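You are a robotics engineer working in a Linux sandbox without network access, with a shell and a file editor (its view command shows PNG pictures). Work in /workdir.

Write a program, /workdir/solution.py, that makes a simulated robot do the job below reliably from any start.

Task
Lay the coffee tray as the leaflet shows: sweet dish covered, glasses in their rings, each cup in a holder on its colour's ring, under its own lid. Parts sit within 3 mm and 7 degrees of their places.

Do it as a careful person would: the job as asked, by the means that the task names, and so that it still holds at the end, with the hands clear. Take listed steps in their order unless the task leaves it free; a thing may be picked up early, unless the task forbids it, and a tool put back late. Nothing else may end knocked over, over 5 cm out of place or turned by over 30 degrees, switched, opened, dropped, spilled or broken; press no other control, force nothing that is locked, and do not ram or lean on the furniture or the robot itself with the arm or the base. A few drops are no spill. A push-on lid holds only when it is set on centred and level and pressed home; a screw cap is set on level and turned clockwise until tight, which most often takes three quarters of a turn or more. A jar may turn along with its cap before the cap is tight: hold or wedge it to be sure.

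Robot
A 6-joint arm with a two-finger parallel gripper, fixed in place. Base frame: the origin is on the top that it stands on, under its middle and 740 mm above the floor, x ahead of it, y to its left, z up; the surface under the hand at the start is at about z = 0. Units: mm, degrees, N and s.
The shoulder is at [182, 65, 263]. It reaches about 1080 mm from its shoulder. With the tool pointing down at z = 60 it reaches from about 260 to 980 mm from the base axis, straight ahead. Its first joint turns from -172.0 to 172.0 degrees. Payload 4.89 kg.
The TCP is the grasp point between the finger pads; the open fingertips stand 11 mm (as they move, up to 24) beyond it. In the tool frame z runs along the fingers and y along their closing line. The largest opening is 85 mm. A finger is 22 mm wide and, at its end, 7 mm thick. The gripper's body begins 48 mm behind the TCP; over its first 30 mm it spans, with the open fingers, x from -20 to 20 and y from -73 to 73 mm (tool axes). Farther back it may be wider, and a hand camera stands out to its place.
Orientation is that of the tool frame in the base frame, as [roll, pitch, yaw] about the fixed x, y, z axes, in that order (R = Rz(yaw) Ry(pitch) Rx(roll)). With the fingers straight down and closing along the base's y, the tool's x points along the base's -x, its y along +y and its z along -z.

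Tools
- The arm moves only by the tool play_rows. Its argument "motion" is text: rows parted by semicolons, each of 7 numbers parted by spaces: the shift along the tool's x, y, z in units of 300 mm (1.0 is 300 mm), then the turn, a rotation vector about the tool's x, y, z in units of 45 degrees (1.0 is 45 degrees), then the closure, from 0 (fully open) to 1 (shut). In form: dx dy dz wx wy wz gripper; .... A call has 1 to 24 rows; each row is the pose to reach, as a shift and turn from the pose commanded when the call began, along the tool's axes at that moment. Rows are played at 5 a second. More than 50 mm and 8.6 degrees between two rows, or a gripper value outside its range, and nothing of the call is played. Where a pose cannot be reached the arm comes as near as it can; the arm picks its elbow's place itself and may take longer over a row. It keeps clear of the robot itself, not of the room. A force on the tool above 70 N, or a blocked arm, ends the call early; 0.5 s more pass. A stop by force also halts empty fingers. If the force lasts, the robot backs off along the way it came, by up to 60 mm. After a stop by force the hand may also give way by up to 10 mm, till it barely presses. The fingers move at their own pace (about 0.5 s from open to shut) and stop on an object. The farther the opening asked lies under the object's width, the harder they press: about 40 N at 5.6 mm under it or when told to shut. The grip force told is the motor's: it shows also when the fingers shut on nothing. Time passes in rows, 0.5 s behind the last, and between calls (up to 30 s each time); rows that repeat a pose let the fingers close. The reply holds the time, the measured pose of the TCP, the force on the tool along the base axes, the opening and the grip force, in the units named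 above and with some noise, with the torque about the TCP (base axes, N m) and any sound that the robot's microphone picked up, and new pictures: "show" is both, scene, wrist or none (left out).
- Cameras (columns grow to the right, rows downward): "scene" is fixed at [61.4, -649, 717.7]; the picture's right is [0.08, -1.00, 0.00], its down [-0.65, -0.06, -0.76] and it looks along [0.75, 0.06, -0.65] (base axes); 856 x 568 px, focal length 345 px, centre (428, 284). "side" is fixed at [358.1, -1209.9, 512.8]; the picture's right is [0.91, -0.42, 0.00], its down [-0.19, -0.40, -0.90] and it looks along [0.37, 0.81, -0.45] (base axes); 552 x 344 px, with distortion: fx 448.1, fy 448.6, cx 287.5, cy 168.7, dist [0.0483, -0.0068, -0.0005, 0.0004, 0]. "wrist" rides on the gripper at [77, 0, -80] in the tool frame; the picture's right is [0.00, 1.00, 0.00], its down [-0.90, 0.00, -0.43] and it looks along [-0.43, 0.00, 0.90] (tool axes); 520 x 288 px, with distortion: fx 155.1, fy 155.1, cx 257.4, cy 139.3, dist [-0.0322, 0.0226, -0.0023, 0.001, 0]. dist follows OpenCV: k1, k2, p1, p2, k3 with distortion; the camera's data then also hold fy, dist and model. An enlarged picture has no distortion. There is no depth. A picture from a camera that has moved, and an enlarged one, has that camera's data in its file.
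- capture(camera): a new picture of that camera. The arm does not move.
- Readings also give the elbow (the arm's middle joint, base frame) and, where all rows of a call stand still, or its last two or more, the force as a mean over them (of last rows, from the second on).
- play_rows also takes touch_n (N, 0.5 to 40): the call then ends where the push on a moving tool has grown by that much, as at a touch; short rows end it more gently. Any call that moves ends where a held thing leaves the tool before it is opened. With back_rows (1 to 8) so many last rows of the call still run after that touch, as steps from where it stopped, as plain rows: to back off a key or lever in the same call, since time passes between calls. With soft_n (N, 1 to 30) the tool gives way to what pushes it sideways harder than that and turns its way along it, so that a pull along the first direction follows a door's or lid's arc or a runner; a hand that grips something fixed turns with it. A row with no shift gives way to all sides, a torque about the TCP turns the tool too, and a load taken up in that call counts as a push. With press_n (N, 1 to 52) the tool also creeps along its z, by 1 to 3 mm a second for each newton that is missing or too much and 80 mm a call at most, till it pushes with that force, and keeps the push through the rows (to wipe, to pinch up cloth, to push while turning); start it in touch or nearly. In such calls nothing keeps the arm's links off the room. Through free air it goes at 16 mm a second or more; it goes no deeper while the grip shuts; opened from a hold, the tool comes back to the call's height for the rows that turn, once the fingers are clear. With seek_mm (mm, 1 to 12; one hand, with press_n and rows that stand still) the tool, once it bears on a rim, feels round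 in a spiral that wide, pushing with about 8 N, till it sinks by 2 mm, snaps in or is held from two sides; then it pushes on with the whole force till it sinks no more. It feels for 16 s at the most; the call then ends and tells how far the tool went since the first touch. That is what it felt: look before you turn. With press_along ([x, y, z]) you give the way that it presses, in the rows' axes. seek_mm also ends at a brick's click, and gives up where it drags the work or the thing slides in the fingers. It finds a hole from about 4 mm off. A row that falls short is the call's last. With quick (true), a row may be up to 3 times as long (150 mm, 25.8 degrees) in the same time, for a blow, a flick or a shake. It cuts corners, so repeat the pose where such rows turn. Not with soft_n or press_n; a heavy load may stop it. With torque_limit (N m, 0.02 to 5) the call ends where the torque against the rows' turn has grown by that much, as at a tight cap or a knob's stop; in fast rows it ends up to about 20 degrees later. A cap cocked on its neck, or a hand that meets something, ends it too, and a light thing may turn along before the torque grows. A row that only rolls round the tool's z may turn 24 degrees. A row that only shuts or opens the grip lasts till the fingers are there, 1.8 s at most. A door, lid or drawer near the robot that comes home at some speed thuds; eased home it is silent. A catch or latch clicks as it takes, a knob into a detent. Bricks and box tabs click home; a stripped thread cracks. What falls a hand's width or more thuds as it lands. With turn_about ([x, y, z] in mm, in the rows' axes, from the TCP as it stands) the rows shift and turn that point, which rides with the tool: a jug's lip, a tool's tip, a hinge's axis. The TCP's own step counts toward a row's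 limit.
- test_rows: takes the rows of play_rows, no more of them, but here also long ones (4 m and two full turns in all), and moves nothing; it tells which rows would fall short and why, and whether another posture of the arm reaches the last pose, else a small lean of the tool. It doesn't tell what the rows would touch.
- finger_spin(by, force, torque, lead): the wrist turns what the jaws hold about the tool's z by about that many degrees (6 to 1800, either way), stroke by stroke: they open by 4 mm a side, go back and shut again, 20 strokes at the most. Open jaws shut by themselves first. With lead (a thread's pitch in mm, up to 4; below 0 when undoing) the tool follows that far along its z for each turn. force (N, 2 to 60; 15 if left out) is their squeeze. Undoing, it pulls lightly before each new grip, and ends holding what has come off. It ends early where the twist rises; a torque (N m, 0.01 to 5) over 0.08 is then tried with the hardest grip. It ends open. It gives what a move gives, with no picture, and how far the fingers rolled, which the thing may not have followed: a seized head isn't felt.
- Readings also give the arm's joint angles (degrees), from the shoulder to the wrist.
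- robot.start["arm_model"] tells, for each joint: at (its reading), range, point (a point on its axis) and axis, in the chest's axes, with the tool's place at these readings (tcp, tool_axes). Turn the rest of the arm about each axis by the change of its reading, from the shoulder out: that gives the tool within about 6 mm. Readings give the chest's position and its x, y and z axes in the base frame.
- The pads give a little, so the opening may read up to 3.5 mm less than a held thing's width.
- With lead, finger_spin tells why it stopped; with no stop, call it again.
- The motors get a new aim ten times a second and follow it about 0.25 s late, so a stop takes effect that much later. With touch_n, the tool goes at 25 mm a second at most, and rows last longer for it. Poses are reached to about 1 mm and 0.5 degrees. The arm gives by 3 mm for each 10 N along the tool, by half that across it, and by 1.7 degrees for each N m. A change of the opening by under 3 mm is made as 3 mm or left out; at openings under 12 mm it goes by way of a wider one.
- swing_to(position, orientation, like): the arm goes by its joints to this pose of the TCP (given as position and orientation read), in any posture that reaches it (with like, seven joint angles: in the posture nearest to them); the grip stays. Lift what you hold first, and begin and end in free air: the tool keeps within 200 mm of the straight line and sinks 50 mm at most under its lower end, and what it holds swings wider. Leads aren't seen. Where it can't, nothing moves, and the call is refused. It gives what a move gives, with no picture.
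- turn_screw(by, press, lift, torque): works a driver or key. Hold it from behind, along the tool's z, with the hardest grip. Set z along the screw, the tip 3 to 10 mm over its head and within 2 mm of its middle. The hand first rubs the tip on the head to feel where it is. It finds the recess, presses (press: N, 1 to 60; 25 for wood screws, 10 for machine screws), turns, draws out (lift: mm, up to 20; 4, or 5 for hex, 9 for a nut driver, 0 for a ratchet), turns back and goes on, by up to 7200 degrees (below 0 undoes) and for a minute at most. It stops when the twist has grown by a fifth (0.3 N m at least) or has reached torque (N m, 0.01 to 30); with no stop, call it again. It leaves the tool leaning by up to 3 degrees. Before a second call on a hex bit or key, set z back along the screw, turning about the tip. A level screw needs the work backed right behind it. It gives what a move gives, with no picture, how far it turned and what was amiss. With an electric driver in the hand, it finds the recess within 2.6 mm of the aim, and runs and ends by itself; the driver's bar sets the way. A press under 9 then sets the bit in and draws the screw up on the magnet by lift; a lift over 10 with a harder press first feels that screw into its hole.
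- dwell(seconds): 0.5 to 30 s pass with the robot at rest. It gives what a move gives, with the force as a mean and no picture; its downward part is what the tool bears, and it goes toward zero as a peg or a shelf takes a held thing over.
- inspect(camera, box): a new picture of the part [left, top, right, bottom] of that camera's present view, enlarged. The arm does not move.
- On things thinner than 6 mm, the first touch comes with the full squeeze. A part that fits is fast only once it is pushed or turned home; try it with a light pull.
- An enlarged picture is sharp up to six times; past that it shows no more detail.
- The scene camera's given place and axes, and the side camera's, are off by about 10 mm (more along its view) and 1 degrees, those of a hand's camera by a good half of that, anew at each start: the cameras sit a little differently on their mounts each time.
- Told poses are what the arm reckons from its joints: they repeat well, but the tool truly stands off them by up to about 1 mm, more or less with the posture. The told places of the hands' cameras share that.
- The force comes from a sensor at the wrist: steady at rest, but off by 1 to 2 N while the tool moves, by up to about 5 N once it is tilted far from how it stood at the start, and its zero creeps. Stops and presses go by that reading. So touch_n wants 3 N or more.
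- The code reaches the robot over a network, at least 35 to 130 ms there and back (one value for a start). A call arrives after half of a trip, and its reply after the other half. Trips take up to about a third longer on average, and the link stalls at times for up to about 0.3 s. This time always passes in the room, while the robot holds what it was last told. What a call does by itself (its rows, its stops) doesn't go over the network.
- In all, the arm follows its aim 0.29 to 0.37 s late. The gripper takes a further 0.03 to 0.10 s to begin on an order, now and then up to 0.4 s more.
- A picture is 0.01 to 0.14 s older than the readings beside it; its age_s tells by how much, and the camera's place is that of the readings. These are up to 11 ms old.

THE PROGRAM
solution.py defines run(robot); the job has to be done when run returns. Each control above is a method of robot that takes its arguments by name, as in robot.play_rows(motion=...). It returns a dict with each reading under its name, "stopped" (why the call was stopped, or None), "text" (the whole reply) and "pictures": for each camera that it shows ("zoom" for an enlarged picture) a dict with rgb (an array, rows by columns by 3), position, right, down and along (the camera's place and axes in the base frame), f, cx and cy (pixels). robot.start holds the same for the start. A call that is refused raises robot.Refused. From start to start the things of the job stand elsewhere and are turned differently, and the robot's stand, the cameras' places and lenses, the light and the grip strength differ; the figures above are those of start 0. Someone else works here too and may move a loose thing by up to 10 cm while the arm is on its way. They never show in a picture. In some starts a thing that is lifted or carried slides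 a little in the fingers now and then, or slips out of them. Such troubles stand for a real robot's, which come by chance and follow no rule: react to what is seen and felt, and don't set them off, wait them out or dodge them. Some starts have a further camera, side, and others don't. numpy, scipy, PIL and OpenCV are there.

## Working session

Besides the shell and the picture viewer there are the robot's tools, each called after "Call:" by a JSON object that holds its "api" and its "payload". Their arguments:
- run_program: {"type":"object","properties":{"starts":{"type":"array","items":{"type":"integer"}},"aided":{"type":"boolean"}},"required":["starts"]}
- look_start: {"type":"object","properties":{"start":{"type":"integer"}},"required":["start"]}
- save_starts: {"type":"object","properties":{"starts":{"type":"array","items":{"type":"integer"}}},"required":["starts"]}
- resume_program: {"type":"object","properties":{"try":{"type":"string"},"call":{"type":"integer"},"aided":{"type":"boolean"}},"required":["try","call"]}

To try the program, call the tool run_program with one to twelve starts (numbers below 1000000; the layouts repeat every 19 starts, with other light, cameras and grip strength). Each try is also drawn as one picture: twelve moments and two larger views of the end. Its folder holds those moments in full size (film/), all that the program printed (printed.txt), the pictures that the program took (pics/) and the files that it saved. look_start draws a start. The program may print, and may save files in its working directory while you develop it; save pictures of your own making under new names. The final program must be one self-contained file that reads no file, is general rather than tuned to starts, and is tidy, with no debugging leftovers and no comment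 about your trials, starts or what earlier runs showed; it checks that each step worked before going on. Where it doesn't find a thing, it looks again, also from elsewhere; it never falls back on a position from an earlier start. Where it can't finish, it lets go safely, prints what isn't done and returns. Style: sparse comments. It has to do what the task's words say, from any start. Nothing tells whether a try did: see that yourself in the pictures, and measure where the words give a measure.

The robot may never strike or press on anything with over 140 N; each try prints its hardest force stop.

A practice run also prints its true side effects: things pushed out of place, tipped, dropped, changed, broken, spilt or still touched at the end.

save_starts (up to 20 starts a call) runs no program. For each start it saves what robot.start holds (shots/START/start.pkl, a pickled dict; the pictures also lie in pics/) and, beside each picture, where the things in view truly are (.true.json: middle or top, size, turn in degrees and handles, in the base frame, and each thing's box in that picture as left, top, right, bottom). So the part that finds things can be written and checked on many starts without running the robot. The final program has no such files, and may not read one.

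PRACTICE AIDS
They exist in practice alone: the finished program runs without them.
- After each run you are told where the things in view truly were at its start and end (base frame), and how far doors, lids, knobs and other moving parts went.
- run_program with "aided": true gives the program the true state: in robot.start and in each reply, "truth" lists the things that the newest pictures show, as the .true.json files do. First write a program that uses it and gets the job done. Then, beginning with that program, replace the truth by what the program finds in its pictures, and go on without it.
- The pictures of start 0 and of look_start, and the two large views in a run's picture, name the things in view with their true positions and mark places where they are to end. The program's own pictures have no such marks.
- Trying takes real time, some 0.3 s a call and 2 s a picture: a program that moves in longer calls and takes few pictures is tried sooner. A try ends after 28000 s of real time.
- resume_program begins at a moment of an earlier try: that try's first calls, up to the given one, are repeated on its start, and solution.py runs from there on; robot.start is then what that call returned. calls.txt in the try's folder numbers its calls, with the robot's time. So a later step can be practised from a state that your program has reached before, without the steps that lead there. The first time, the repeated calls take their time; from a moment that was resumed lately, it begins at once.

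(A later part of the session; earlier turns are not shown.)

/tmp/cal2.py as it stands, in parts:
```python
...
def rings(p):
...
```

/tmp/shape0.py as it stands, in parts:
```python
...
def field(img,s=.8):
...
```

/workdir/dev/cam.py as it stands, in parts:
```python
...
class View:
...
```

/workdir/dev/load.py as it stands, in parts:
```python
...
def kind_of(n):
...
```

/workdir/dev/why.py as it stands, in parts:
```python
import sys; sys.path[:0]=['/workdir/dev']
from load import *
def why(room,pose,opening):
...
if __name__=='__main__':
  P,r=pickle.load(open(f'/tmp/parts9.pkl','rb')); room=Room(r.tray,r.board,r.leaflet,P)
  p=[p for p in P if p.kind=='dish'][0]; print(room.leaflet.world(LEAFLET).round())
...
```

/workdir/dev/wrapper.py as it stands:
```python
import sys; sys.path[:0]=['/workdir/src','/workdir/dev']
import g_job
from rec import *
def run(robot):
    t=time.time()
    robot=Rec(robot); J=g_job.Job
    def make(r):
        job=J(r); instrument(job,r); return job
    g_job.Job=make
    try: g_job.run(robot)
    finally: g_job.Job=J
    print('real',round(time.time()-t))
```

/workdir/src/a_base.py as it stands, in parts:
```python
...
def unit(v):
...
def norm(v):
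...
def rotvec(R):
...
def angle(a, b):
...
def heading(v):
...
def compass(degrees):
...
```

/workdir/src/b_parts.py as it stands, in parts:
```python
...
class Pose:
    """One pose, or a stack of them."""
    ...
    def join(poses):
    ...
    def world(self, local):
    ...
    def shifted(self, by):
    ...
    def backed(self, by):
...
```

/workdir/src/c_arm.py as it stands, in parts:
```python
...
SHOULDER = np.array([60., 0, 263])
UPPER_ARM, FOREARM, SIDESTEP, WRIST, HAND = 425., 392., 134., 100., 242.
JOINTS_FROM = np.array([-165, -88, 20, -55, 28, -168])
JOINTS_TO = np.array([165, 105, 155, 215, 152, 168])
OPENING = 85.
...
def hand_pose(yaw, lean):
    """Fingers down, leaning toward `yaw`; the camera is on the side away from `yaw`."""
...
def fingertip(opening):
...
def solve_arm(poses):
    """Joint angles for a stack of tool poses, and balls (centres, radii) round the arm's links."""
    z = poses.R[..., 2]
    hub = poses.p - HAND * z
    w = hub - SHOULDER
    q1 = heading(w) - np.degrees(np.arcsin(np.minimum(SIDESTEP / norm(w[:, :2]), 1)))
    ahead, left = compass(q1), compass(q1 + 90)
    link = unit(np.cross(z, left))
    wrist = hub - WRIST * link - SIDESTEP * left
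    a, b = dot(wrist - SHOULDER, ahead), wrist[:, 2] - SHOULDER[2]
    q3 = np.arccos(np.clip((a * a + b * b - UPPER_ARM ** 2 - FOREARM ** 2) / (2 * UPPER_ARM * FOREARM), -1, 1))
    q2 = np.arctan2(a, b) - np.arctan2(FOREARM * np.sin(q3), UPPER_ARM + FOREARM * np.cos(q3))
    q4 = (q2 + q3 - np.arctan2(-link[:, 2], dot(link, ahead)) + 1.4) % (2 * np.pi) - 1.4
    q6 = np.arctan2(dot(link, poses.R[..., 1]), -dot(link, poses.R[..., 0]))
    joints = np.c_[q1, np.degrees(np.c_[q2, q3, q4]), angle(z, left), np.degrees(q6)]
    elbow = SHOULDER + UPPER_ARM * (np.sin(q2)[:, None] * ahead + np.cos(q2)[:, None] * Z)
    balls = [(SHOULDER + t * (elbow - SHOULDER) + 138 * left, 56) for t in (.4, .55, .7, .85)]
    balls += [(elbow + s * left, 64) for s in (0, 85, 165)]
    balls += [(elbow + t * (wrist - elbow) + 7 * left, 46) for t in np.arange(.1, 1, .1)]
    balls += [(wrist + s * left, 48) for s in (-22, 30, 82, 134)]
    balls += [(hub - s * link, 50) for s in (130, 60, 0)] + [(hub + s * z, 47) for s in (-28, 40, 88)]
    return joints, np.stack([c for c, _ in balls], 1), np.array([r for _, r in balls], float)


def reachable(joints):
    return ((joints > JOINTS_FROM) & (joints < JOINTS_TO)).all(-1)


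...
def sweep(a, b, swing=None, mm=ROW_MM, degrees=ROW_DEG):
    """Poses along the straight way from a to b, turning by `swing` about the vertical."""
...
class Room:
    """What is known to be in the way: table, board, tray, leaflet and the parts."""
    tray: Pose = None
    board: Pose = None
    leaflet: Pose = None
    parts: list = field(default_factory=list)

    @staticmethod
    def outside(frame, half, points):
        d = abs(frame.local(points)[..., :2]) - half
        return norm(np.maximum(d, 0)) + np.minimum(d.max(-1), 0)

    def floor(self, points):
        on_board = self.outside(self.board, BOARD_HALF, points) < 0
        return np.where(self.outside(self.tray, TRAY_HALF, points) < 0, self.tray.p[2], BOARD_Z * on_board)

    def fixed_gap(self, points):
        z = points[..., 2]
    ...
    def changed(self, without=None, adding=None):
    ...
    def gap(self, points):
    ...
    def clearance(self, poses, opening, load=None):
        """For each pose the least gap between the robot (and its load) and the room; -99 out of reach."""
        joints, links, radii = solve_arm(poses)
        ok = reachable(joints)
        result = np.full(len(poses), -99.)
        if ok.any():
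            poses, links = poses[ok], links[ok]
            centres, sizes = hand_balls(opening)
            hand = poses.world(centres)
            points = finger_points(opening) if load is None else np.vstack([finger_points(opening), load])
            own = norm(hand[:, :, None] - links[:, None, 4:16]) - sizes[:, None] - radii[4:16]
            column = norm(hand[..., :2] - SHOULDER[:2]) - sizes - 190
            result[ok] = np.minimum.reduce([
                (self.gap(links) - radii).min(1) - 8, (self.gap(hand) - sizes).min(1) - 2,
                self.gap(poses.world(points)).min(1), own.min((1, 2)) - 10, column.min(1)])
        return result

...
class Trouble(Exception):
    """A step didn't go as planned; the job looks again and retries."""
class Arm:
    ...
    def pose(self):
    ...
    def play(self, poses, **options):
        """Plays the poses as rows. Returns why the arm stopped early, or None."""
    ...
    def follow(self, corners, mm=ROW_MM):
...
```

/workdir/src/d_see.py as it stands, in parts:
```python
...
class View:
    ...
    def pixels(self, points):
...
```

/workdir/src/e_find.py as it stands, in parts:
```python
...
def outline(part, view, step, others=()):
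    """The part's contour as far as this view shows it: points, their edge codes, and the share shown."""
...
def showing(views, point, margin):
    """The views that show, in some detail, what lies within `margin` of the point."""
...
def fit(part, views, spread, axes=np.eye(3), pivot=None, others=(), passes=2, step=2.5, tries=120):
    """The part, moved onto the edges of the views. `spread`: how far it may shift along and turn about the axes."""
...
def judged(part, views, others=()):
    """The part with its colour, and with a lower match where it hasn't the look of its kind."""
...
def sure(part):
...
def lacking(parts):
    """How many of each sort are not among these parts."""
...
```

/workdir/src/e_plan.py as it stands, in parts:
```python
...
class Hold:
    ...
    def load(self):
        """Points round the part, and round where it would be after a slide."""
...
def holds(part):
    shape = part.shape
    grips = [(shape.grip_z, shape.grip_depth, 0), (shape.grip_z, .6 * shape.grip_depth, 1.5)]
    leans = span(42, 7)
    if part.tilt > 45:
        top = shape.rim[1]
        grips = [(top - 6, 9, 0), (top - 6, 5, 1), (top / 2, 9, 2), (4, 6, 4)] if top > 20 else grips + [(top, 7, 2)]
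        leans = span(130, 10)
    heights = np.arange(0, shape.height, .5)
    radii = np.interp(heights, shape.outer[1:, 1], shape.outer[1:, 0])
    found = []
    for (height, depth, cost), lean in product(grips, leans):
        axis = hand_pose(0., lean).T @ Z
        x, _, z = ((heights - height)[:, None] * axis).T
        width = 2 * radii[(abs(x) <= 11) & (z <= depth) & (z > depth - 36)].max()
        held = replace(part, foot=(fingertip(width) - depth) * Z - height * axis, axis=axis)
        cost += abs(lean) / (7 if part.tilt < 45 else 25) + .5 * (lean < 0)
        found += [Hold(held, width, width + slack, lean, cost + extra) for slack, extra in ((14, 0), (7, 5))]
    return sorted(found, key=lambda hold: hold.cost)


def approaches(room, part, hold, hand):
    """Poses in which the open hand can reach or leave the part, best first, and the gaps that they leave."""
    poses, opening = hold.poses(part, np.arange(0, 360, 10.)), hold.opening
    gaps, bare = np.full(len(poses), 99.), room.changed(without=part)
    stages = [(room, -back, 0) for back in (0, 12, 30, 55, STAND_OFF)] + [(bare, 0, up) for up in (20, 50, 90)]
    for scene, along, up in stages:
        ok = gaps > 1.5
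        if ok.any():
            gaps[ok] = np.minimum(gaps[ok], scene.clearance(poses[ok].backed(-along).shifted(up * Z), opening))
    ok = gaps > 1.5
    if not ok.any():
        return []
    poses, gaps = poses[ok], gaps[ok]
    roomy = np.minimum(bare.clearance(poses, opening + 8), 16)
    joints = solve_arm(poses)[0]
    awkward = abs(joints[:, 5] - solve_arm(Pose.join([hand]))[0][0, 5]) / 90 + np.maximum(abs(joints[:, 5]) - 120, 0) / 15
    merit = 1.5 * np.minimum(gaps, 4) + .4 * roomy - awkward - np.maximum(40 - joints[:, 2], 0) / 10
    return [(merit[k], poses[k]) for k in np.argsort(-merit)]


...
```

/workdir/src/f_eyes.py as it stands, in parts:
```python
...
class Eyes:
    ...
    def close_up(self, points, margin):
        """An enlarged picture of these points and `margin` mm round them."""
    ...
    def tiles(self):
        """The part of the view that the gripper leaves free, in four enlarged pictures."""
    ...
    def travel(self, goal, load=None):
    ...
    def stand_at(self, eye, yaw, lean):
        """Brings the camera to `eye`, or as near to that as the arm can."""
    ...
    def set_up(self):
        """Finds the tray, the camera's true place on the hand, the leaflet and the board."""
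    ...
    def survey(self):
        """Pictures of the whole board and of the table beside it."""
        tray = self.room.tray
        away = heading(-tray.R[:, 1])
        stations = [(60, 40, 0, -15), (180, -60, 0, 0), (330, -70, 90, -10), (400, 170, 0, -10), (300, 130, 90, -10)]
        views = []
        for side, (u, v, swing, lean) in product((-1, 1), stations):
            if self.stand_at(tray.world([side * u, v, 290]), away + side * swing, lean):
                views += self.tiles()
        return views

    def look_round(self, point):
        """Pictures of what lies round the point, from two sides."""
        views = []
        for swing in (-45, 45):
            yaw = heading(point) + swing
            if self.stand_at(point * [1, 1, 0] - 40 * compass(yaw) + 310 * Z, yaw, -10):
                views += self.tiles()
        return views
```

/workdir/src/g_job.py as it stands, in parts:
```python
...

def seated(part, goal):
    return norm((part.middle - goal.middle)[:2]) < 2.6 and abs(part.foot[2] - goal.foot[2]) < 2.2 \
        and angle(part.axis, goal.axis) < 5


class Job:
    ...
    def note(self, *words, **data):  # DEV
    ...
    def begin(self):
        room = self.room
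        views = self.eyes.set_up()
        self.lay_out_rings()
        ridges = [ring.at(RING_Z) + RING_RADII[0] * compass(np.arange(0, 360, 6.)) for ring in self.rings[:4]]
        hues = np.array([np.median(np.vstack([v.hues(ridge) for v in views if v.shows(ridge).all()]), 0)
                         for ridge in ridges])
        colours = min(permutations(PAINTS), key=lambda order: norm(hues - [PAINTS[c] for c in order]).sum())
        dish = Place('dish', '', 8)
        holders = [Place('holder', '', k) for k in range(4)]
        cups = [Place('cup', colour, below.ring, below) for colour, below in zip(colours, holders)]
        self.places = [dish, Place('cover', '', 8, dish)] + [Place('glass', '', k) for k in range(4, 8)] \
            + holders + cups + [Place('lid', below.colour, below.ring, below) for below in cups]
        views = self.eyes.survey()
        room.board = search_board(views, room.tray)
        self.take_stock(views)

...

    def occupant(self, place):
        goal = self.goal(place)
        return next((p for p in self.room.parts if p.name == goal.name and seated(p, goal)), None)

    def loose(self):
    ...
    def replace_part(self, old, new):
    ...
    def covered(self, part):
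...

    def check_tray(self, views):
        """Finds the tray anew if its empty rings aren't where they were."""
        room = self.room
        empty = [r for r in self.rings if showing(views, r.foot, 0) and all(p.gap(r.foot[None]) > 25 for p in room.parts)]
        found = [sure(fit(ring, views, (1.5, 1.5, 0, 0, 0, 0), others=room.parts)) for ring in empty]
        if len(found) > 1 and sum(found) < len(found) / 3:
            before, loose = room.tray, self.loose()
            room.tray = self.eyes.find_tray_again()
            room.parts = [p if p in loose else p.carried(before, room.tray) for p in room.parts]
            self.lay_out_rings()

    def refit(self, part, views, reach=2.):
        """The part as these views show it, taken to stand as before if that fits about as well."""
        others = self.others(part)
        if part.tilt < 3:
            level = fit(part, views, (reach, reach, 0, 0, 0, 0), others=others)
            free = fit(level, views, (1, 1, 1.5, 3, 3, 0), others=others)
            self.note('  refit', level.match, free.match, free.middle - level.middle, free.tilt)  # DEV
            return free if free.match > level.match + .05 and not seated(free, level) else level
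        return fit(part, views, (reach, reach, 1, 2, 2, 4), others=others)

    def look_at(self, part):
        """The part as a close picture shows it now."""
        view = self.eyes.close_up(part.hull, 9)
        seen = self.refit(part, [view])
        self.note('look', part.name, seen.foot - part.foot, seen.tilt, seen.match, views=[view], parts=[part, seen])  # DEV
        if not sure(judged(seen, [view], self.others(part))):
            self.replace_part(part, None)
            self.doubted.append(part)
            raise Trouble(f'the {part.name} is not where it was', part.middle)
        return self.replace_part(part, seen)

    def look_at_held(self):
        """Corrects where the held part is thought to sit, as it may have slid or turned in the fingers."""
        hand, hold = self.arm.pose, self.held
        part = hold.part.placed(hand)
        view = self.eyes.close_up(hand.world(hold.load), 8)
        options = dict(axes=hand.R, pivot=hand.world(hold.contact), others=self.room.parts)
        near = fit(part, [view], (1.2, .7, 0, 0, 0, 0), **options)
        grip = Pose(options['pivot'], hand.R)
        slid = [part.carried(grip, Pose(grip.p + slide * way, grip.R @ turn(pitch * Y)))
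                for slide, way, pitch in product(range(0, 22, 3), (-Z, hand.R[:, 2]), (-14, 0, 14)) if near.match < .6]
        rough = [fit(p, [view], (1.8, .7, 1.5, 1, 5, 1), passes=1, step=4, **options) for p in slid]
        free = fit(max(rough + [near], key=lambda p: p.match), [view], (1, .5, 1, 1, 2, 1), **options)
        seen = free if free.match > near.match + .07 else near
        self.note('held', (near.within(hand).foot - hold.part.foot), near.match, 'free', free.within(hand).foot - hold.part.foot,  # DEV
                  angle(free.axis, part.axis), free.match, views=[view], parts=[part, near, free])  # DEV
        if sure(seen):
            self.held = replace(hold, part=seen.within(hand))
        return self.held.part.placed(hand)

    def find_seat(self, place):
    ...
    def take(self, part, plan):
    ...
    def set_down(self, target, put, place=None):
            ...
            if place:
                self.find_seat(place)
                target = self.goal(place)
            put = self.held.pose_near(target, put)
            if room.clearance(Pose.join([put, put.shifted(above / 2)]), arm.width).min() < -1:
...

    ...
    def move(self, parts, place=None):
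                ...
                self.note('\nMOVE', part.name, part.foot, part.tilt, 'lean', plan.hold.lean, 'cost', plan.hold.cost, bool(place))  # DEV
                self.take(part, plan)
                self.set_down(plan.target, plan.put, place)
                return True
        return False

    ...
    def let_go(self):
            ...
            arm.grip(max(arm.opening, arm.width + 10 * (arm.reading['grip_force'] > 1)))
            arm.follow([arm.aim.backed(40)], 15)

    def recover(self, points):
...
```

View /workdir/runs/019_start9/pics/000_scene.png

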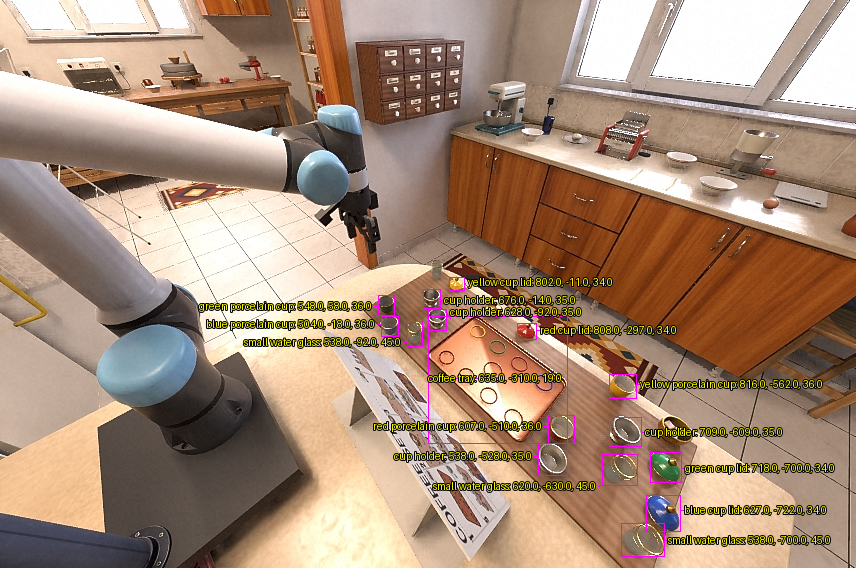

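View /workdir/runs/019_start9/pics/000_side.png

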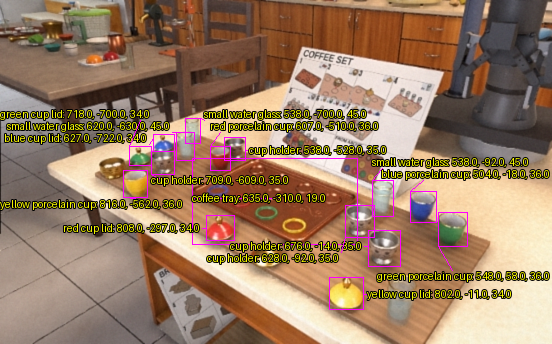

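```bash
cd /workdir; python - <<'EOF'
import sys; sys.path[:0]=['/workdir/dev']
from why import *
P,r=pickle.load(open(f'/tmp/parts9.pkl','rb')); room=Room(r.tray,r.board,r.leaflet,P)
p=[p for p in P if p.kind=='dish'][0]; print(p.foot, room.tray.p, heading(room.tray.R[:,0]))
for q in P: print(q.name,q.foot.round(),round(q.tilt), round(norm(q.foot-p.foot)))
seen=set()
for h in holds(p):
    if h.lean in seen: continue
    seen.add(h.lean)
    poses=h.poses(p,np.arange(0,360,10.)); J=solve_arm(poses)[0]
    ok=np.flatnonzero(reachable(J))
    if len(ok):
        c=room.changed(without=p).clearance(poses[ok],h.opening); k=ok[c.argmax()]
        print(h.lean,why(room,poses[k],h.width+14))
EOF
```

```text
[ 802.66 -686.97   12.  ] [ 636.59 -310.57   16.1 ] 90.07927073973339
blue lid [ 628. -723.   12.] 0 178
blue cup [504. -18.  12.] 0 732
red cup [ 608. -510.   12.] 0 263
holder [677. -14.  12.] 0 684
green lid [ 719. -702.   12.] 0 85
yellow lid [803. -11.  12.] 0 676
holder [629. -92.  12.] 0 620
dish [ 803. -687.   12.] 0 0
holder [ 539. -528.   12.] 0 308
green cup [548.  58.  12.] 0 787
yellow cup [ 818. -562.   12.] 0 126
holder [ 711. -610.   12.] 0 120
red lid [ 809. -297.   12.] 0 390
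glass [ 539. -701.   12.] 0 264
glass [538. -92.  12.] 0 651
glass [ 621. -631.   12.] 0 190
cover [ 806. -176.   12.] 0 511
glass [784.  70.  12.] 0 757
28.0 link 1 -32 at [312. -96. 296.] hand [ 82.   0. -92.] -0 finger 7 J[-52.  82.  25. 134.  85. -10.]
-28.0 link 1 -34 at [ 310. -102.  294.] hand [ -7. -46. -29.] 20 finger 7 J[-53.  82.  23. 132.  79. 159.]
35.0 link 1 -21 at [310. -96. 307.] hand [ 82.   0. -92.] -15 finger 7 J[-52.  79.  34. 148.  83. -10.]
-35.0 link 1 -22 at [ 307. -103.  306.] hand [ -7. -46. -29.] 19 finger 7 J[-54.  79.  33. 145.  77. 160.]
42.0 link 1 -25 at [316. -81. 302.] hand [ 82.   0. -92.] -16 finger 7 J[-48.  80.  36. 158.  98.   9.]
-42.0 link 0 -20 at [269. -55. 296.] hand [ -5.  57. -64.] 17 finger 7 J[-54.  79.  39. 157.  74. 161.]
```

```bash
cd /workdir; python - <<'EOF'
import sys; sys.path[:0]=['/workdir/dev']
from why import *
P,r=pickle.load(open(f'/tmp/parts9.pkl','rb')); room=Room(r.tray,r.board,r.leaflet,P)
p=[p for p in P if p.kind=='dish'][0]
C=room.leaflet.world(LEAFLET); edge=np.vstack([C[2]+(C[3]-C[2])*np.linspace(0,1,200)[:,None],C[2]+(C[1]-C[2])*np.linspace(0,1,100)[:,None]])
for lean in (28,35,42,49,56,63,70,80):
  for sg in (-1,):
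    yaws=np.arange(-120,40,5.); R=hand_pose(yaws+180,-lean+0*yaws)
    poses=Pose(p.foot+29*Z-R[:,:,2]*0,R); J,L,_=solve_arm(poses)
    out=[]
    for k in range(len(J)):
        if not (J[k,2]>12 and 28<J[k,4]<152): continue
        a,b=L[k,0],L[k,3]; d=unit(b-a); e=edge-a; dist=norm(e-np.outer(e@d,d)).min()
        out.append((round(dist),yaws[k],J[k].round().tolist()))
    print(lean,sorted(out)[::-1][:3])
EOF
python - <<'EOF'
import pickle,glob
d=pickle.load(open(sorted(glob.glob('/workdir/shots/*/start.pkl'))[0],'rb'))
for j in d['arm_model']['joints'] if isinstance(d['arm_model'],dict) and 'joints' in d['arm_model'] else [d['arm_model']]: print(j)
EOF
```

```text
28 [(32, np.float64(-40.0), [-52.0, 83.0, 23.0, 133.0, 85.0, 170.0]), (32, np.float64(-45.0), [-51.0, 83.0, 22.0, 133.0, 87.0, 175.0]), (31, np.float64(-35.0), [-52.0, 83.0, 22.0, 132.0, 82.0, 165.0])]
35 [(42, np.float64(-40.0), [-52.0, 80.0, 33.0, 147.0, 83.0, 170.0]), (42, np.float64(-45.0), [-51.0, 80.0, 32.0, 148.0, 86.0, 175.0]), (42, np.float64(-50.0), [-50.0, 81.0, 32.0, 147.0, 90.0, 180.0])]
42 [(44, np.float64(-40.0), [-52.0, 80.0, 38.0, 159.0, 82.0, 171.0]), (44, np.float64(-45.0), [-51.0, 80.0, 38.0, 160.0, 86.0, 175.0]), (44, np.float64(-50.0), [-50.0, 80.0, 37.0, 160.0, 90.0, 180.0])]
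49 [(40, np.float64(-35.0), [-54.0, 81.0, 41.0, 169.0, 76.0, 167.0]), (40, np.float64(-40.0), [-53.0, 81.0, 41.0, 170.0, 80.0, 172.0]), (40, np.float64(-45.0), [-52.0, 81.0, 41.0, 171.0, 85.0, 176.0])]
56 [(34, np.float64(-75.0), [-45.0, 89.0, 27.0, 168.0, 115.0, -162.0]), (34, np.float64(-80.0), [-44.0, 91.0, 22.0, 163.0, 119.0, -158.0]), (33, np.float64(-40.0), [-53.0, 83.0, 42.0, 180.0, 79.0, 173.0])]
63 [(30, np.float64(-75.0), [-44.0, 93.0, 23.0, 176.0, 117.0, -165.0]), (29, np.float64(-70.0), [-45.0, 91.0, 29.0, 180.0, 112.0, -168.0]), (29, np.float64(-80.0), [-43.0, 97.0, 15.0, 169.0, 122.0, -161.0])]
70 [(29, np.float64(-5.0), [-61.0, 98.0, 16.0, 171.0, 38.0, 153.0]), (22, np.float64(-70.0), [-45.0, 96.0, 22.0, 186.0, 113.0, -171.0]), (21, np.float64(-65.0), [-46.0, 94.0, 28.0, 190.0, 108.0, -173.0])]
80 [(31, np.float64(-25.0), [-58.0, 101.0, 19.0, 198.0, 58.0, 174.0]), (24, np.float64(-30.0), [-57.0, 99.0, 23.0, 201.0, 64.0, 175.0]), (17, np.float64(-35.0), [-55.0, 98.0, 26.0, 203.0, 70.0, 176.0])]
{'at': [-61.9, -11.06, 0.0, 114.69, 103.59, 89.94, -61.91], 'range': [[-170.0, 170.0], [-95.0, 112.0], [0.0, 0.0], [2.0, 164.0], [-66.0, 273.0], [-170.0, 170.0], [-175.0, 175.0]], 'point': [[60.0, 0.0, 0.0], [181.7, 65.0, 0.0], [181.7, 65.0, 0.0], [27.8, 75.2, 417.1], [207.2, -260.8, 324.7], [319.2, -201.0, 324.7], [366.4, -289.1, 224.7]], 'axis': [[0.0, 0.0, 1.0], [0.8821, 0.471, 0.0], [0.0, 0.0, 0.0], [0.8821, 0.471, 0.0], [-0.8821, -0.471, 0.0], [-0.471, 0.8821, 0.0007], [0.0006, 0.0011, -1.0]], 'slides': [False, False, False, False, False, False, False], 'tcp': [366.5, -289.0, 82.6], 'tool_axes': [[-1.0, -0.0002, -0.0006], [-0.0002, 1.0, 0.0011], [0.0006, 0.0011, -1.0]]}
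```

```bash
cd /workdir; python - <<'EOF'
def edit(p,*pairs):
    s=open(p).read()
    for a,b in pairs:
        assert s.count(a)==1,(p,a,s.count(a))
        s=s.replace(a,b)
    open(p,'w').write(s)
edit('src/c_arm.py',
("JOINTS_FROM = np.array([-165,","JOINTS_FROM = np.array([-104,"),
("""    balls = [(SHOULDER + t * (elbow - SHOULDER) + 138 * left, 56) for t in (.4, .55, .7, .85)]
    balls += [(elbow + s * left, 64) for s in (0, 85, 165)]
    balls += [(elbow + t * (wrist - elbow) + 7 * left, 46) for t in np.arange(.1, 1, .1)]
    balls += [(wrist + s * left, 48) for s in (-22, 30, 82, 134)]
    balls += [(hub - s * link, 50) for s in (130, 60, 0)] + [(hub + s * z, 47) for s in (-28, 40, 88)]
""","""    balls = [(elbow + s * left, 70) for s in (0, 85, 165)]
    balls += [(elbow + t * (wrist - elbow) + 7 * left, 52) for t in np.arange(.1, 1, .1)]
    balls += [(wrist + s * left, 54) for s in (-22, 30, 82, 134)]
    balls += [(hub - s * link, 56) for s in (130, 60, 0)] + [(hub + s * z, 53) for s in (-28, 40, 88)]
    balls += [(SHOULDER + t * (elbow - SHOULDER) + 138 * left, 46) for t in np.arange(.35, .9, .06)]
"""),
("    return ((joints > JOINTS_FROM) & (joints < JOINTS_TO)).all(-1)","    return ((joints > JOINTS_FROM) & (joints < JOINTS_TO)).all(-1) & (joints[:, 2] + joints[:, 3] < 340)"),
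("links[:, None, 4:16]) - sizes[:, None] - radii[4:16]","links[:, None, :12]) - sizes[:, None] - radii[:12]"),
("(self.gap(links) - radii).min(1) - 8,","(self.gap(links) - radii).min(1),"),
("own.min((1, 2)) - 10,","own.min((1, 2)) - 4,"),
("""    parts: list = field(default_factory=list)

    @staticmethod
    def outside""","""    parts: list = field(default_factory=list)
    failed: list = field(default_factory=list)  # poses of the hand that led to trouble

    @staticmethod
    def outside"""),
)
edit('src/e_plan.py',
("""    return [(merit[k], poses[k]) for k in np.argsort(-merit)]""",
"""    for pose in room.failed:
        merit -= 3 * ((norm(poses.p - pose.p) < 20) & (norm(rotvec(poses.R @ pose.R.T)) < 25))
    return [(merit[k], poses[k]) for k in np.argsort(-merit)]"""),
)
edit('src/f_eyes.py',
("""                views += self.tiles()
        return views

    def look_round""","""                views += self.tiles()
        return views

    def look_closely(self, part):
        \"\"\"Close pictures of the part from two sides.\"\"\"
        yaws = heading(part.foot) + np.array([-45, 45])
        return [self.close_up(part.hull, 9) for yaw in yaws
                if self.stand_at(part.middle - 50 * compass(yaw) + 190 * Z, yaw, 0)]

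    def look_round"""),
)
edit('src/g_job.py',
("""        room = self.room
        for place in reversed(self.places):
            if place.below and lacking(room.parts)[place.kind, place.colour] and self.occupant(place.below):
                seen = judged(fit(self.goal(place), views, (1.5, 1.5, 2, 4, 4, 0)), views)
                if sure(seen) and seen.colour == place.colour:
                    room.parts.append(seen)
        for part in sorted(room.parts, key=lambda p: -p.foot[2]):
            shown = sum(outline(part, v, 5, self.others(part))[2] for v in showing(views, part.middle, 10))
            if shown > .6 and not self.covered(part):
                seen = self.refit(part, views)
                self.replace_part(part, seen if sure(judged(seen, views, self.others(part))) else None)
""","""        room = self.room
        for part in sorted(room.parts, key=lambda p: -p.foot[2]):
            shown = sum(outline(part, v, 5, self.others(part))[2] for v in showing(views, part.middle, 10))
            if shown > .6 and not self.covered(part):
                seen = self.refit(part, views)
                if part not in self.loose():
                    if seen and seated(seen, part, 1.2):
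                        continue
                    seen = self.refit(part, self.eyes.look_closely(part))
                self.replace_part(part, seen)
        self.find_stacks(views)
"""),
("""    def check_tray(self, views):""","""    def find_stacks(self, views):
        \"\"\"Adds lacking parts that stand on others in their places, and with them what they hide.\"\"\"
        room = self.room
        for place in reversed(self.places):
            if place.below and lacking(room.parts)[place.kind, place.colour]:
                seen = judged(fit(self.goal(place), views, (1.5, 1.5, 2, 4, 4, 0)), views)
                if sure(seen) and seen.colour == place.colour:
                    hidden = [self.goal(p) for p in place.below.column if not self.occupant(p)]
                    if all(lacking(room.parts)[p.kind, p.colour] for p in hidden):
                        room.parts += hidden + [self.refit(self.goal(place), views) or seen]

    def check_tray(self, views):"""),
("""    def refit(self, part, views, reach=2.):
        \"\"\"The part as these views show it, taken to stand as before if that fits about as well.\"\"\"
        others = self.others(part)
        if part.tilt < 3:
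            level = fit(part, views, (reach, reach, 0, 0, 0, 0), others=others)
            free = fit(level, views, (1, 1, 1.5, 3, 3, 0), others=others)
            self.note('  refit', level.match, free.match, free.middle - level.middle, free.tilt)  # DEV
            return free if free.match > level.match + .05 and not seated(free, level) else level
        return fit(part, views, (reach, reach, 1, 2, 2, 4), others=others)
""","""    def refit(self, part, views):
        \"\"\"The part as these views show it, or None. It is taken to stand as before unless it clearly doesn't.\"\"\"
        others = self.others(part)
        if part.tilt < 3:
            level = fit(part, views, (2, 2, 0, 0, 0, 0), others=others)
            free = fit(level, views, (1, 1, 1.5, 3, 3, 0), others=others)
            self.note('  refit', part.name, level.match, free.match, free.middle - level.middle, free.tilt)  # DEV
            askew = free.tilt > 4.5 or abs(free.middle - level.middle)[2] > 3.5
            seen = free if askew and free.match > level.match + .05 else level
        else:
            seen = fit(part, views, (2, 2, 1, 2, 2, 4), others=others)
        self.last = seen  # DEV
        return seen if sure(judged(seen, views, others)) else None
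"""),
("""        self.note('look', part.name, seen.foot - part.foot, seen.tilt, seen.match, views=[view], parts=[part, seen])  # DEV
        if not sure(judged(seen, [view], self.others(part))):
            self.replace_part(part, None)
            self.doubted.append(part)
            raise Trouble(f'the {part.name} is not where it was', part.middle)
        return self.replace_part(part, seen)
""","""        self.note('look', part.name, self.last.foot - part.foot, self.last.tilt, self.last.match, views=[view], parts=[part, self.last])  # DEV
        if not self.replace_part(part, seen):
            self.doubted.append(part)
            raise Trouble(f'the {part.name} is not where it was', part.middle)
        return seen
"""),
("""        seen = free if free.match > near.match + .07 else near
""","""        shift = free.middle - near.middle
        moved = norm(np.cross(shift, unit(view.eye - near.middle))) > 1.5 or norm(shift) > 4.5 \\
            or angle(free.axis, near.axis) > 4
        seen = free if moved and free.match > near.match + .07 else near
"""),
("""def seated(part, goal):
    return norm((part.middle - goal.middle)[:2]) < 2.6 and""","""def seated(part, goal, within=2.6):
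    return norm((part.middle - goal.middle)[:2]) < within and"""),
("""                self.find_seat(place)
                target = self.goal(place)
""","""                self.find_seat(place)
                target = self.centred_goal(place)
"""),
("""    def occupant(self, place):""","""    def centred_goal(self, place):
        \"\"\"The goal, drawn toward the ring's middle within the seat's play so that offsets don't add up.\"\"\"
        goal = self.goal(place)
        inward = (self.rings[place.ring].foot - goal.foot) * [1, 1, 0]
        return replace(goal, foot=goal.foot + unit(inward) * min(norm(inward), .6))

    def occupant(self, place):"""),
("""                self.take(part, plan)
                self.set_down(plan.target, plan.put, place)
                return True
""","""                self.room.failed.append(plan.take)
                self.take(part, plan)
                self.room.failed[-1] = plan.put
                self.set_down(plan.target, plan.put, place)
                self.room.failed.pop()
                return True
"""),
("""            arm.follow([arm.aim.backed(40)], 15)
""","""            ways = [arm.aim.backed(40), arm.aim.shifted(40 * Z)]
            gaps = np.minimum(self.room.clearance(Pose.join(ways), arm.opening), 3)
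            with suppress(Trouble):
                arm.follow([ways[gaps.argmax()]], 15)
"""),
)
EOF
sed -i 's/-8; b=/; b=/' dev/why.py; (python dev/tplan.py 9 1 4 7 0 > /tmp/o1 & python dev/tplan.py 8 11 14 15 16 >/tmp/o2; wait); cat /tmp/o1 /tmp/o2
```

```text
9 2s dish FAIL; yellow cup(t0) lean 14 c2.0; blue lid(t0) lean 7 c1.0; green lid(t0) lean 21 c3.0
1 9s glass(t88) lean -90 c8.1 ->spot t88; glass(t88) lean -70 c4.3 ->spot t0 3s; holder(t77) lean -80 c4.7 ->spot t0
4 8s cover(t0) lean 21 c3.0; glass(t88) lean -70 c4.3 ->spot t0; blue cup(t83) lean -80 c4.7 ->spot t0 3s; green cup(t0) lean 14 c2.0
7 3s cover(t0) lean 7 c1.0; glass(t0) lean 28 c5.5; holder(t0) lean 7 c1.0; blue cup(t0) lean 7 c1.0; yellow lid(t29) lean -21 c3.5
0 2s cover(t0) lean 14 c2.0; holder(t0) lean 7 c1.0; red lid(t0) lean 28 c4.0
8 4s cover(t0) lean 21 c3.0; glass(t88) lean -70 c4.3 ->spot t0; blue cup(t0) lean 21 c3.0; green cup(t0) lean 14 c2.0; red lid(t0) lean 7 c1.0; yellow lid(t0) lean 28 c5.5
11 6s cover(t0) lean 28 c5.5; blue cup(t80) lean -80 c4.7 ->spot t0 3s; green cup(t0) lean 14 c2.0; green lid(t25) lean 14 c2.0
14 3s cover(t0) lean 21 c3.0; glass(t88) lean -70 c4.3 ->spot t0; red lid(t0) lean 7 c1.0
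15 3s cover(t0) lean 42 c7.5 ->spot t0; holder(t0) lean 28 c4.0; red cup(t67) lean -30 c2.7; green cup(t0) lean 7 c1.0; red lid(t0) lean 7 c1.0; yellow lid(t26) lean -21 c3.5
16 7s cover(t0) lean 21 c3.0; glass(t86) lean -90 c4.1 ->spot t0; glass(t88) lean -60 c3.9 ->spot t0; holder(t0) lean 21 c3.0; blue cup(t0) lean 14 c2.0; green cup(t0) lean 7 c1.0; yellow cup(t85) lean -50 c2.5 ->spot t0; red lid(t0) lean 7 c1.0
```

```bash
cd /workdir; python - <<'EOF'
import sys; sys.path[:0]=['/workdir/dev']
from why import *
P,r=pickle.load(open(f'/tmp/parts9.pkl','rb')); room=Room(r.tray,r.board,r.leaflet,P)
p=[p for p in P if p.kind=='dish'][0]
C=room.leaflet.world(LEAFLET); edge=np.vstack([C[2]+(C[3]-C[2])*np.linspace(0,1,200)[:,None],C[2]+(C[1]-C[2])*np.linspace(0,1,100)[:,None]])
for h in holds(p):
    if h.opening-h.width<10: continue
    poses=h.poses(p,np.arange(0,360,5.)); J,L,_=solve_arm(poses)
    ok=np.flatnonzero((J[:,2]>20)&(J[:,4]>28)&(J[:,4]<152)&(abs(J[:,5])<173))
    if len(ok):
        c=(room.gap(L[ok])-_).min(1); k=ok[c.argmax()]
        a,b=L[k,-9],L[k,-1]; d=unit(b-a); e=edge-a; dist=norm(e-np.outer(e@d,d)).min()
        print(h.lean,h.cost,round(dist),why(room,poses[k],h.width+14))
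EOF
```

```text
28.0 4.0 36 link 25 -15 at [306. -90. 295.] hand [ 82.   0. -92.] -0 finger 7 J[-52.  82.  25. 134.  85. -10.]
-28.0 4.5 36 link 25 -15 at [306. -90. 295.] hand [ -7. -46. -29.] 20 finger 7 J[-52.  82.  25. 134.  85. 170.]
35.0 5.0 46 link 25 -5 at [306. -86. 305.] hand [ 82.   0. -92.] -15 finger 7 J[-51.  79.  34. 148.  86.  -5.]
-35.0 5.5 46 link 24 -6 at [289. -70. 301.] hand [ -7.  60. -35.] 16 finger 7 J[-52.  79.  34. 148.  83. 170.]
28.0 5.5 41 link 25 -10 at [306. -89. 300.] hand [ 82.   0. -92.] 4 finger 7 J[-52.  81.  26. 134.  85. -10.]
42.0 6.0 48 link 24 -3 at [290. -67. 302.] hand [ 82.   0. -92.] -30 finger 7 J[-51.  79.  40. 160.  86.  -5.]
-28.0 6.0 41 link 25 -10 at [306. -89. 300.] hand [ -7.  60. -35.] 23 finger 7 J[-52.  81.  26. 134.  85. 170.]
-42.0 6.5 48 link 24 -4 at [289. -71. 302.] hand [ -7.  60. -35.] 11 finger 7 J[-52.  79.  40. 160.  82. 171.]
35.0 6.5 50 link 24 -1 at [290. -66. 304.] hand [ 82.   0. -92.] -11 finger 7 J[-51.  78.  36. 149.  86.  -5.]
-35.0 7.0 50 link 24 -2 at [289. -70. 305.] hand [ -7.  60. -35.] 17 finger 7 J[-52.  78.  36. 148.  83. 170.]
42.0 7.5 52 link 25 0 at [307. -82. 310.] hand [ 82.   0. -92.] -26 finger 7 J[-50.  78.  41. 161.  90.  -0.]
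-42.0 8.0 52 link 24 -1 at [288. -71. 306.] hand [ -7.  60. -35.] 11 finger 7 J[-52.  78.  42. 161.  82. 171.]
```

```bash
cd /workdir; cat > solution.py <<'EOF'
import sys; sys.path[:0]=['/workdir/src','/workdir/dev']
from g_job import *
from rec import *
np.set_printoptions(suppress=True,precision=2,linewidth=200)
def run(robot):
    job=Job(robot); eyes=job.eyes; arm=job.arm; room=job.room
    eyes.set_up()
    C=room.leaflet.world(LEAFLET); print(C.round())
    edge=C[2]+(C[3]-C[2])*np.linspace(0,1,400)[:,None]
    def dist(pose):
        J,L,_=solve_arm(Pose.join([pose])); a,b=L[0,-9],L[0,-1]; d=unit(b-a); e=edge-a
        return norm(e-np.outer(e@d,d)).min()
    yaw=-42.; R=hand_pose(yaw,30.); base=np.array([803.,-687,120])-40*compass(yaw)
    assert eyes.travel(Pose(base,R))
    sc=View(robot.start['pictures']['scene']); px=sc.pixels(C[3]); box=[int(px[0]-50),int(min(px[1]-40,500)),int(px[0]+50),int(min(px[1]+27,567))]
    ref=None; t=0
    for want in range(60,38,-1):
        while dist(Pose(base+t*compass(yaw),R))>want and t<120: t+=.1
        goal=Pose(base+t*compass(yaw),R)
        arm.play(Pose.join([sweep(arm.aim,goal,mm=3),goal,goal,goal]))
        im=robot.inspect(camera='scene',box=box)['pictures']['zoom']['rgb'].mean(2).astype(np.float32)
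        ref=im if ref is None else ref
        sh=cv2.phaseCorrelate(ref,im)[0]
        err=arm.pose.p-goal.p
        print(want,round(t),err,np.round(sh,1),arm.reading['stopped'])
        if norm(err)>1.5 or np.hypot(*sh)>2: break
    arm.follow([Pose(base,R)],10)
EOF
```

```text
(no output)
```

Call:
{"api": "run_program", "payload": {"starts": [9]}}

```text
start 9: the program ran to its end; ended at 58 s after 44 calls; force stops 0; side effects: none; picture: runs/020_start9/film.png
truly, at the start (base frame, mm): coffee tray middle [635.0, -310.0, 19.0], turned 90.0 degrees; cup holder middle [538.0, -528.0, 35.0], turned 90.0 degrees; blue porcelain cup middle [504.0, -18.0, 36.0], turned 142.0 degrees; blue cup lid middle [627.0, -722.0, 34.0], turned -173.0 degrees; small water glass middle [620.0, -630.0, 45.0], turned 154.0 degrees; cup holder middle [676.0, -14.0, 35.0], turned -108.0 degrees; red porcelain cup middle [607.0, -510.0, 36.0], turned -175.0 degrees; red cup lid middle [808.0, -297.0, 34.0], turned 128.0 degrees; small water glass middle [538.0, -700.0, 45.0], turned 90.0 degrees; cup holder middle [709.0, -609.0, 35.0], turned 57.0 degrees; green porcelain cup middle [548.0, 58.0, 36.0], turned 93.0 degrees; green cup lid middle [718.0, -700.0, 34.0], turned 90.0 degrees; small water glass middle [538.0, -92.0, 45.0], turned 90.0 degrees; cup holder middle [628.0, -92.0, 35.0], turned 90.0 degrees; yellow porcelain cup middle [816.0, -562.0, 36.0], turned -93.0 degrees; yellow cup lid middle [802.0, -11.0, 34.0], turned 85.0 degrees
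truly, at the end (base frame, mm): coffee tray middle [635.0, -310.0, 19.0], turned 90.0 degrees; cup holder middle [538.0, -528.0, 35.0], turned 90.0 degrees; blue porcelain cup middle [504.0, -18.0, 36.0], turned 142.0 degrees; blue cup lid middle [627.0, -722.0, 34.0], turned -173.0 degrees; small water glass middle [620.0, -630.0, 45.0], turned 154.0 degrees; cup holder middle [676.0, -14.0, 35.0], turned -108.0 degrees; red porcelain cup middle [607.0, -510.0, 36.0], turned -175.0 degrees; red cup lid middle [808.0, -297.0, 34.0], turned 128.0 degrees; small water glass middle [538.0, -700.0, 45.0], turned 90.0 degrees; cup holder middle [709.0, -609.0, 35.0], turned 57.0 degrees; green porcelain cup middle [548.0, 58.0, 36.0], turned 93.0 degrees; green cup lid middle [718.0, -700.0, 34.0], turned 90.0 degrees; small water glass middle [538.0, -92.0, 45.0], turned 90.0 degrees; cup holder middle [628.0, -92.0, 35.0], turned 90.0 degrees; yellow porcelain cup middle [816.0, -562.0, 36.0], turned -93.0 degrees; yellow cup lid middle [802.0, -11.0, 34.0], turned 85.0 degrees
[[ 426. -517.    0.]
 [ 449.  -97.    0.]
 [ 300.  -89.  258.]
 [ 277. -508.  258.]]
60 39 [-0.38  0.33  0.2 ] [0. 0.] None
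59 40 [-0.75  0.43  0.  ] [0. 0.] None
58 41 [-0.59  0.3  -0.2 ] [0. 0.] None
57 42 [-0.56  0.51  0.  ] [0. 0.] None
56 43 [-0.43  0.41  0.  ] [ 0. -0.] None
55 44 [-0.32  0.14  0.1 ] [ 0. -0.] None
54 45 [-0.29  0.04 -0.1 ] [0. 0.] None
53 46 [-0.09  0.08 -0.1 ] [-0. -0.] None
52 46 [-0.18 -0.08  0.4 ] [ 0.7 -0.8] None
51 47 [0.12 0.15 1.2 ] [1.1 0.4] None
50 48 [ 0.23 -0.21  1.6 ] [0.6 0.7] None
```

```bash
cd /workdir; cat > dev/ed.py <<'EOF'
def edit(p,*pairs):
    p='/workdir/src/'+p; s=open(p).read()
    for a,b in pairs:
        assert s.count(a)==1,(p,a,s.count(a))
        s=s.replace(a,b)
    open(p,'w').write(s)
EOF
python - <<'EOF'
import sys; sys.path[:0]=['/workdir/dev']
from ed import edit
edit('c_arm.py',("28, -168])","28, -171])"),("152, 168])","152, 171])"))
edit('e_plan.py',
("""    shape = part.shape
    grips = [(shape.grip_z, shape.grip_depth, 0), (shape.grip_z, .6 * shape.grip_depth, 1.5)]
""","""    \"\"\"Ways to hold the part, best first. A grip is (height on the part, depth, offset on the pad, cost).\"\"\"
    shape = part.shape
    grips = [(shape.grip_z, shape.grip_depth, 0, 0), (shape.grip_z, .6 * shape.grip_depth, 0, 1.5),
             (shape.grip_z - 1, 5.5, 6, 5)]
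"""),
("""        grips = [(top - 6, 9, 0), (top - 6, 5, 1), (top / 2, 9, 2), (4, 6, 4)] if top > 20 else grips + [(top, 7, 2)]
""","""        grips = [(top - 6, 9, 0, 0), (top - 6, 5, 0, 1), (top / 2, 9, 0, 2), (4, 6, 0, 4)] if top > 20 \\
            else grips + [(top, 7, 0, 2)]
"""),
("""    for (height, depth, cost), lean in product(grips, leans):
        axis = hand_pose(0., lean).T @ Z
        x, _, z = ((heights - height)[:, None] * axis).T
""","""    for (height, depth, offset, cost), lean in product(grips, leans):
        axis, aside = hand_pose(0., lean).T @ Z, -np.sign(lean) * offset * X
        x, _, z = ((heights - height)[:, None] * axis + aside).T
"""),
("foot=(fingertip(width) - depth) * Z - height * axis, axis=axis)","foot=(fingertip(width) - depth) * Z + aside - height * axis, axis=axis)"),
)
EOF
(python dev/tplan.py 9 1 4 7 0 > /tmp/o1 & python dev/tplan.py 8 11 14 15 16 >/tmp/o2; wait); cat /tmp/o1 /tmp/o2
```

```text
9 3s dish(t0) lean -35 c10.5 ->spot t0; yellow cup(t0) lean 14 c2.0; blue lid(t0) lean 7 c1.0; green lid(t0) lean 21 c3.0
1 7s glass(t88) lean -90 c8.1 ->spot t88; glass(t88) lean -70 c4.3 ->spot t0; holder(t77) lean -80 c4.7 ->spot t0
4 7s cover(t0) lean 21 c3.0; glass(t88) lean -70 c4.3 ->spot t0; blue cup(t83) lean -80 c4.7 ->spot t0; green cup(t0) lean 14 c2.0
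7 3s cover(t0) lean 7 c1.0; glass(t0) lean 28 c5.5; holder(t0) lean 7 c1.0; blue cup(t0) lean 7 c1.0; yellow lid(t29) lean -21 c3.5
0 2s cover(t0) lean 14 c2.0; holder(t0) lean 7 c1.0; red lid(t0) lean 28 c4.0
8 4s cover(t0) lean 21 c3.0; glass(t88) lean -70 c4.3 ->spot t0; blue cup(t0) lean 21 c3.0; green cup(t0) lean 14 c2.0; red lid(t0) lean 7 c1.0; yellow lid(t0) lean 28 c5.5
11 5s cover(t0) lean 28 c5.5; blue cup(t80) lean -80 c4.7 ->spot t0; green cup(t0) lean 14 c2.0; green lid(t25) lean 14 c2.0
14 3s cover(t0) lean 21 c3.0; glass(t88) lean -70 c4.3 ->spot t0; red lid(t0) lean 7 c1.0
15 3s cover(t0) lean 42 c7.5 ->spot t0; holder(t0) lean 28 c4.0; red cup(t67) lean -30 c2.7; green cup(t0) lean 7 c1.0; red lid(t0) lean 7 c1.0; yellow lid(t26) lean -21 c3.5
16 6s cover(t0) lean 21 c3.0; glass(t86) lean -90 c4.1 ->spot t0; glass(t88) lean -60 c3.9 ->spot t0; holder(t0) lean 21 c3.0; blue cup(t0) lean 14 c2.0; green cup(t0) lean 7 c1.0; yellow cup(t85) lean -50 c2.5 ->spot t0; red lid(t0) lean 7 c1.0
```

```bash
cd /workdir; cp dev/wrapper.py solution.py; ls runs/015_start4 | head -20; head -c 600 runs/015_start4/printed.txt; du -sh runs; df -h . | tail -1
```

```text
calls.txt
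film
film.png
log.txt
notes.pkl
pics
printed.txt
solution.py
the tray is laid
real 789
1.5G	runs
/dev/vda        252G  2.9G   79G   4% /
```

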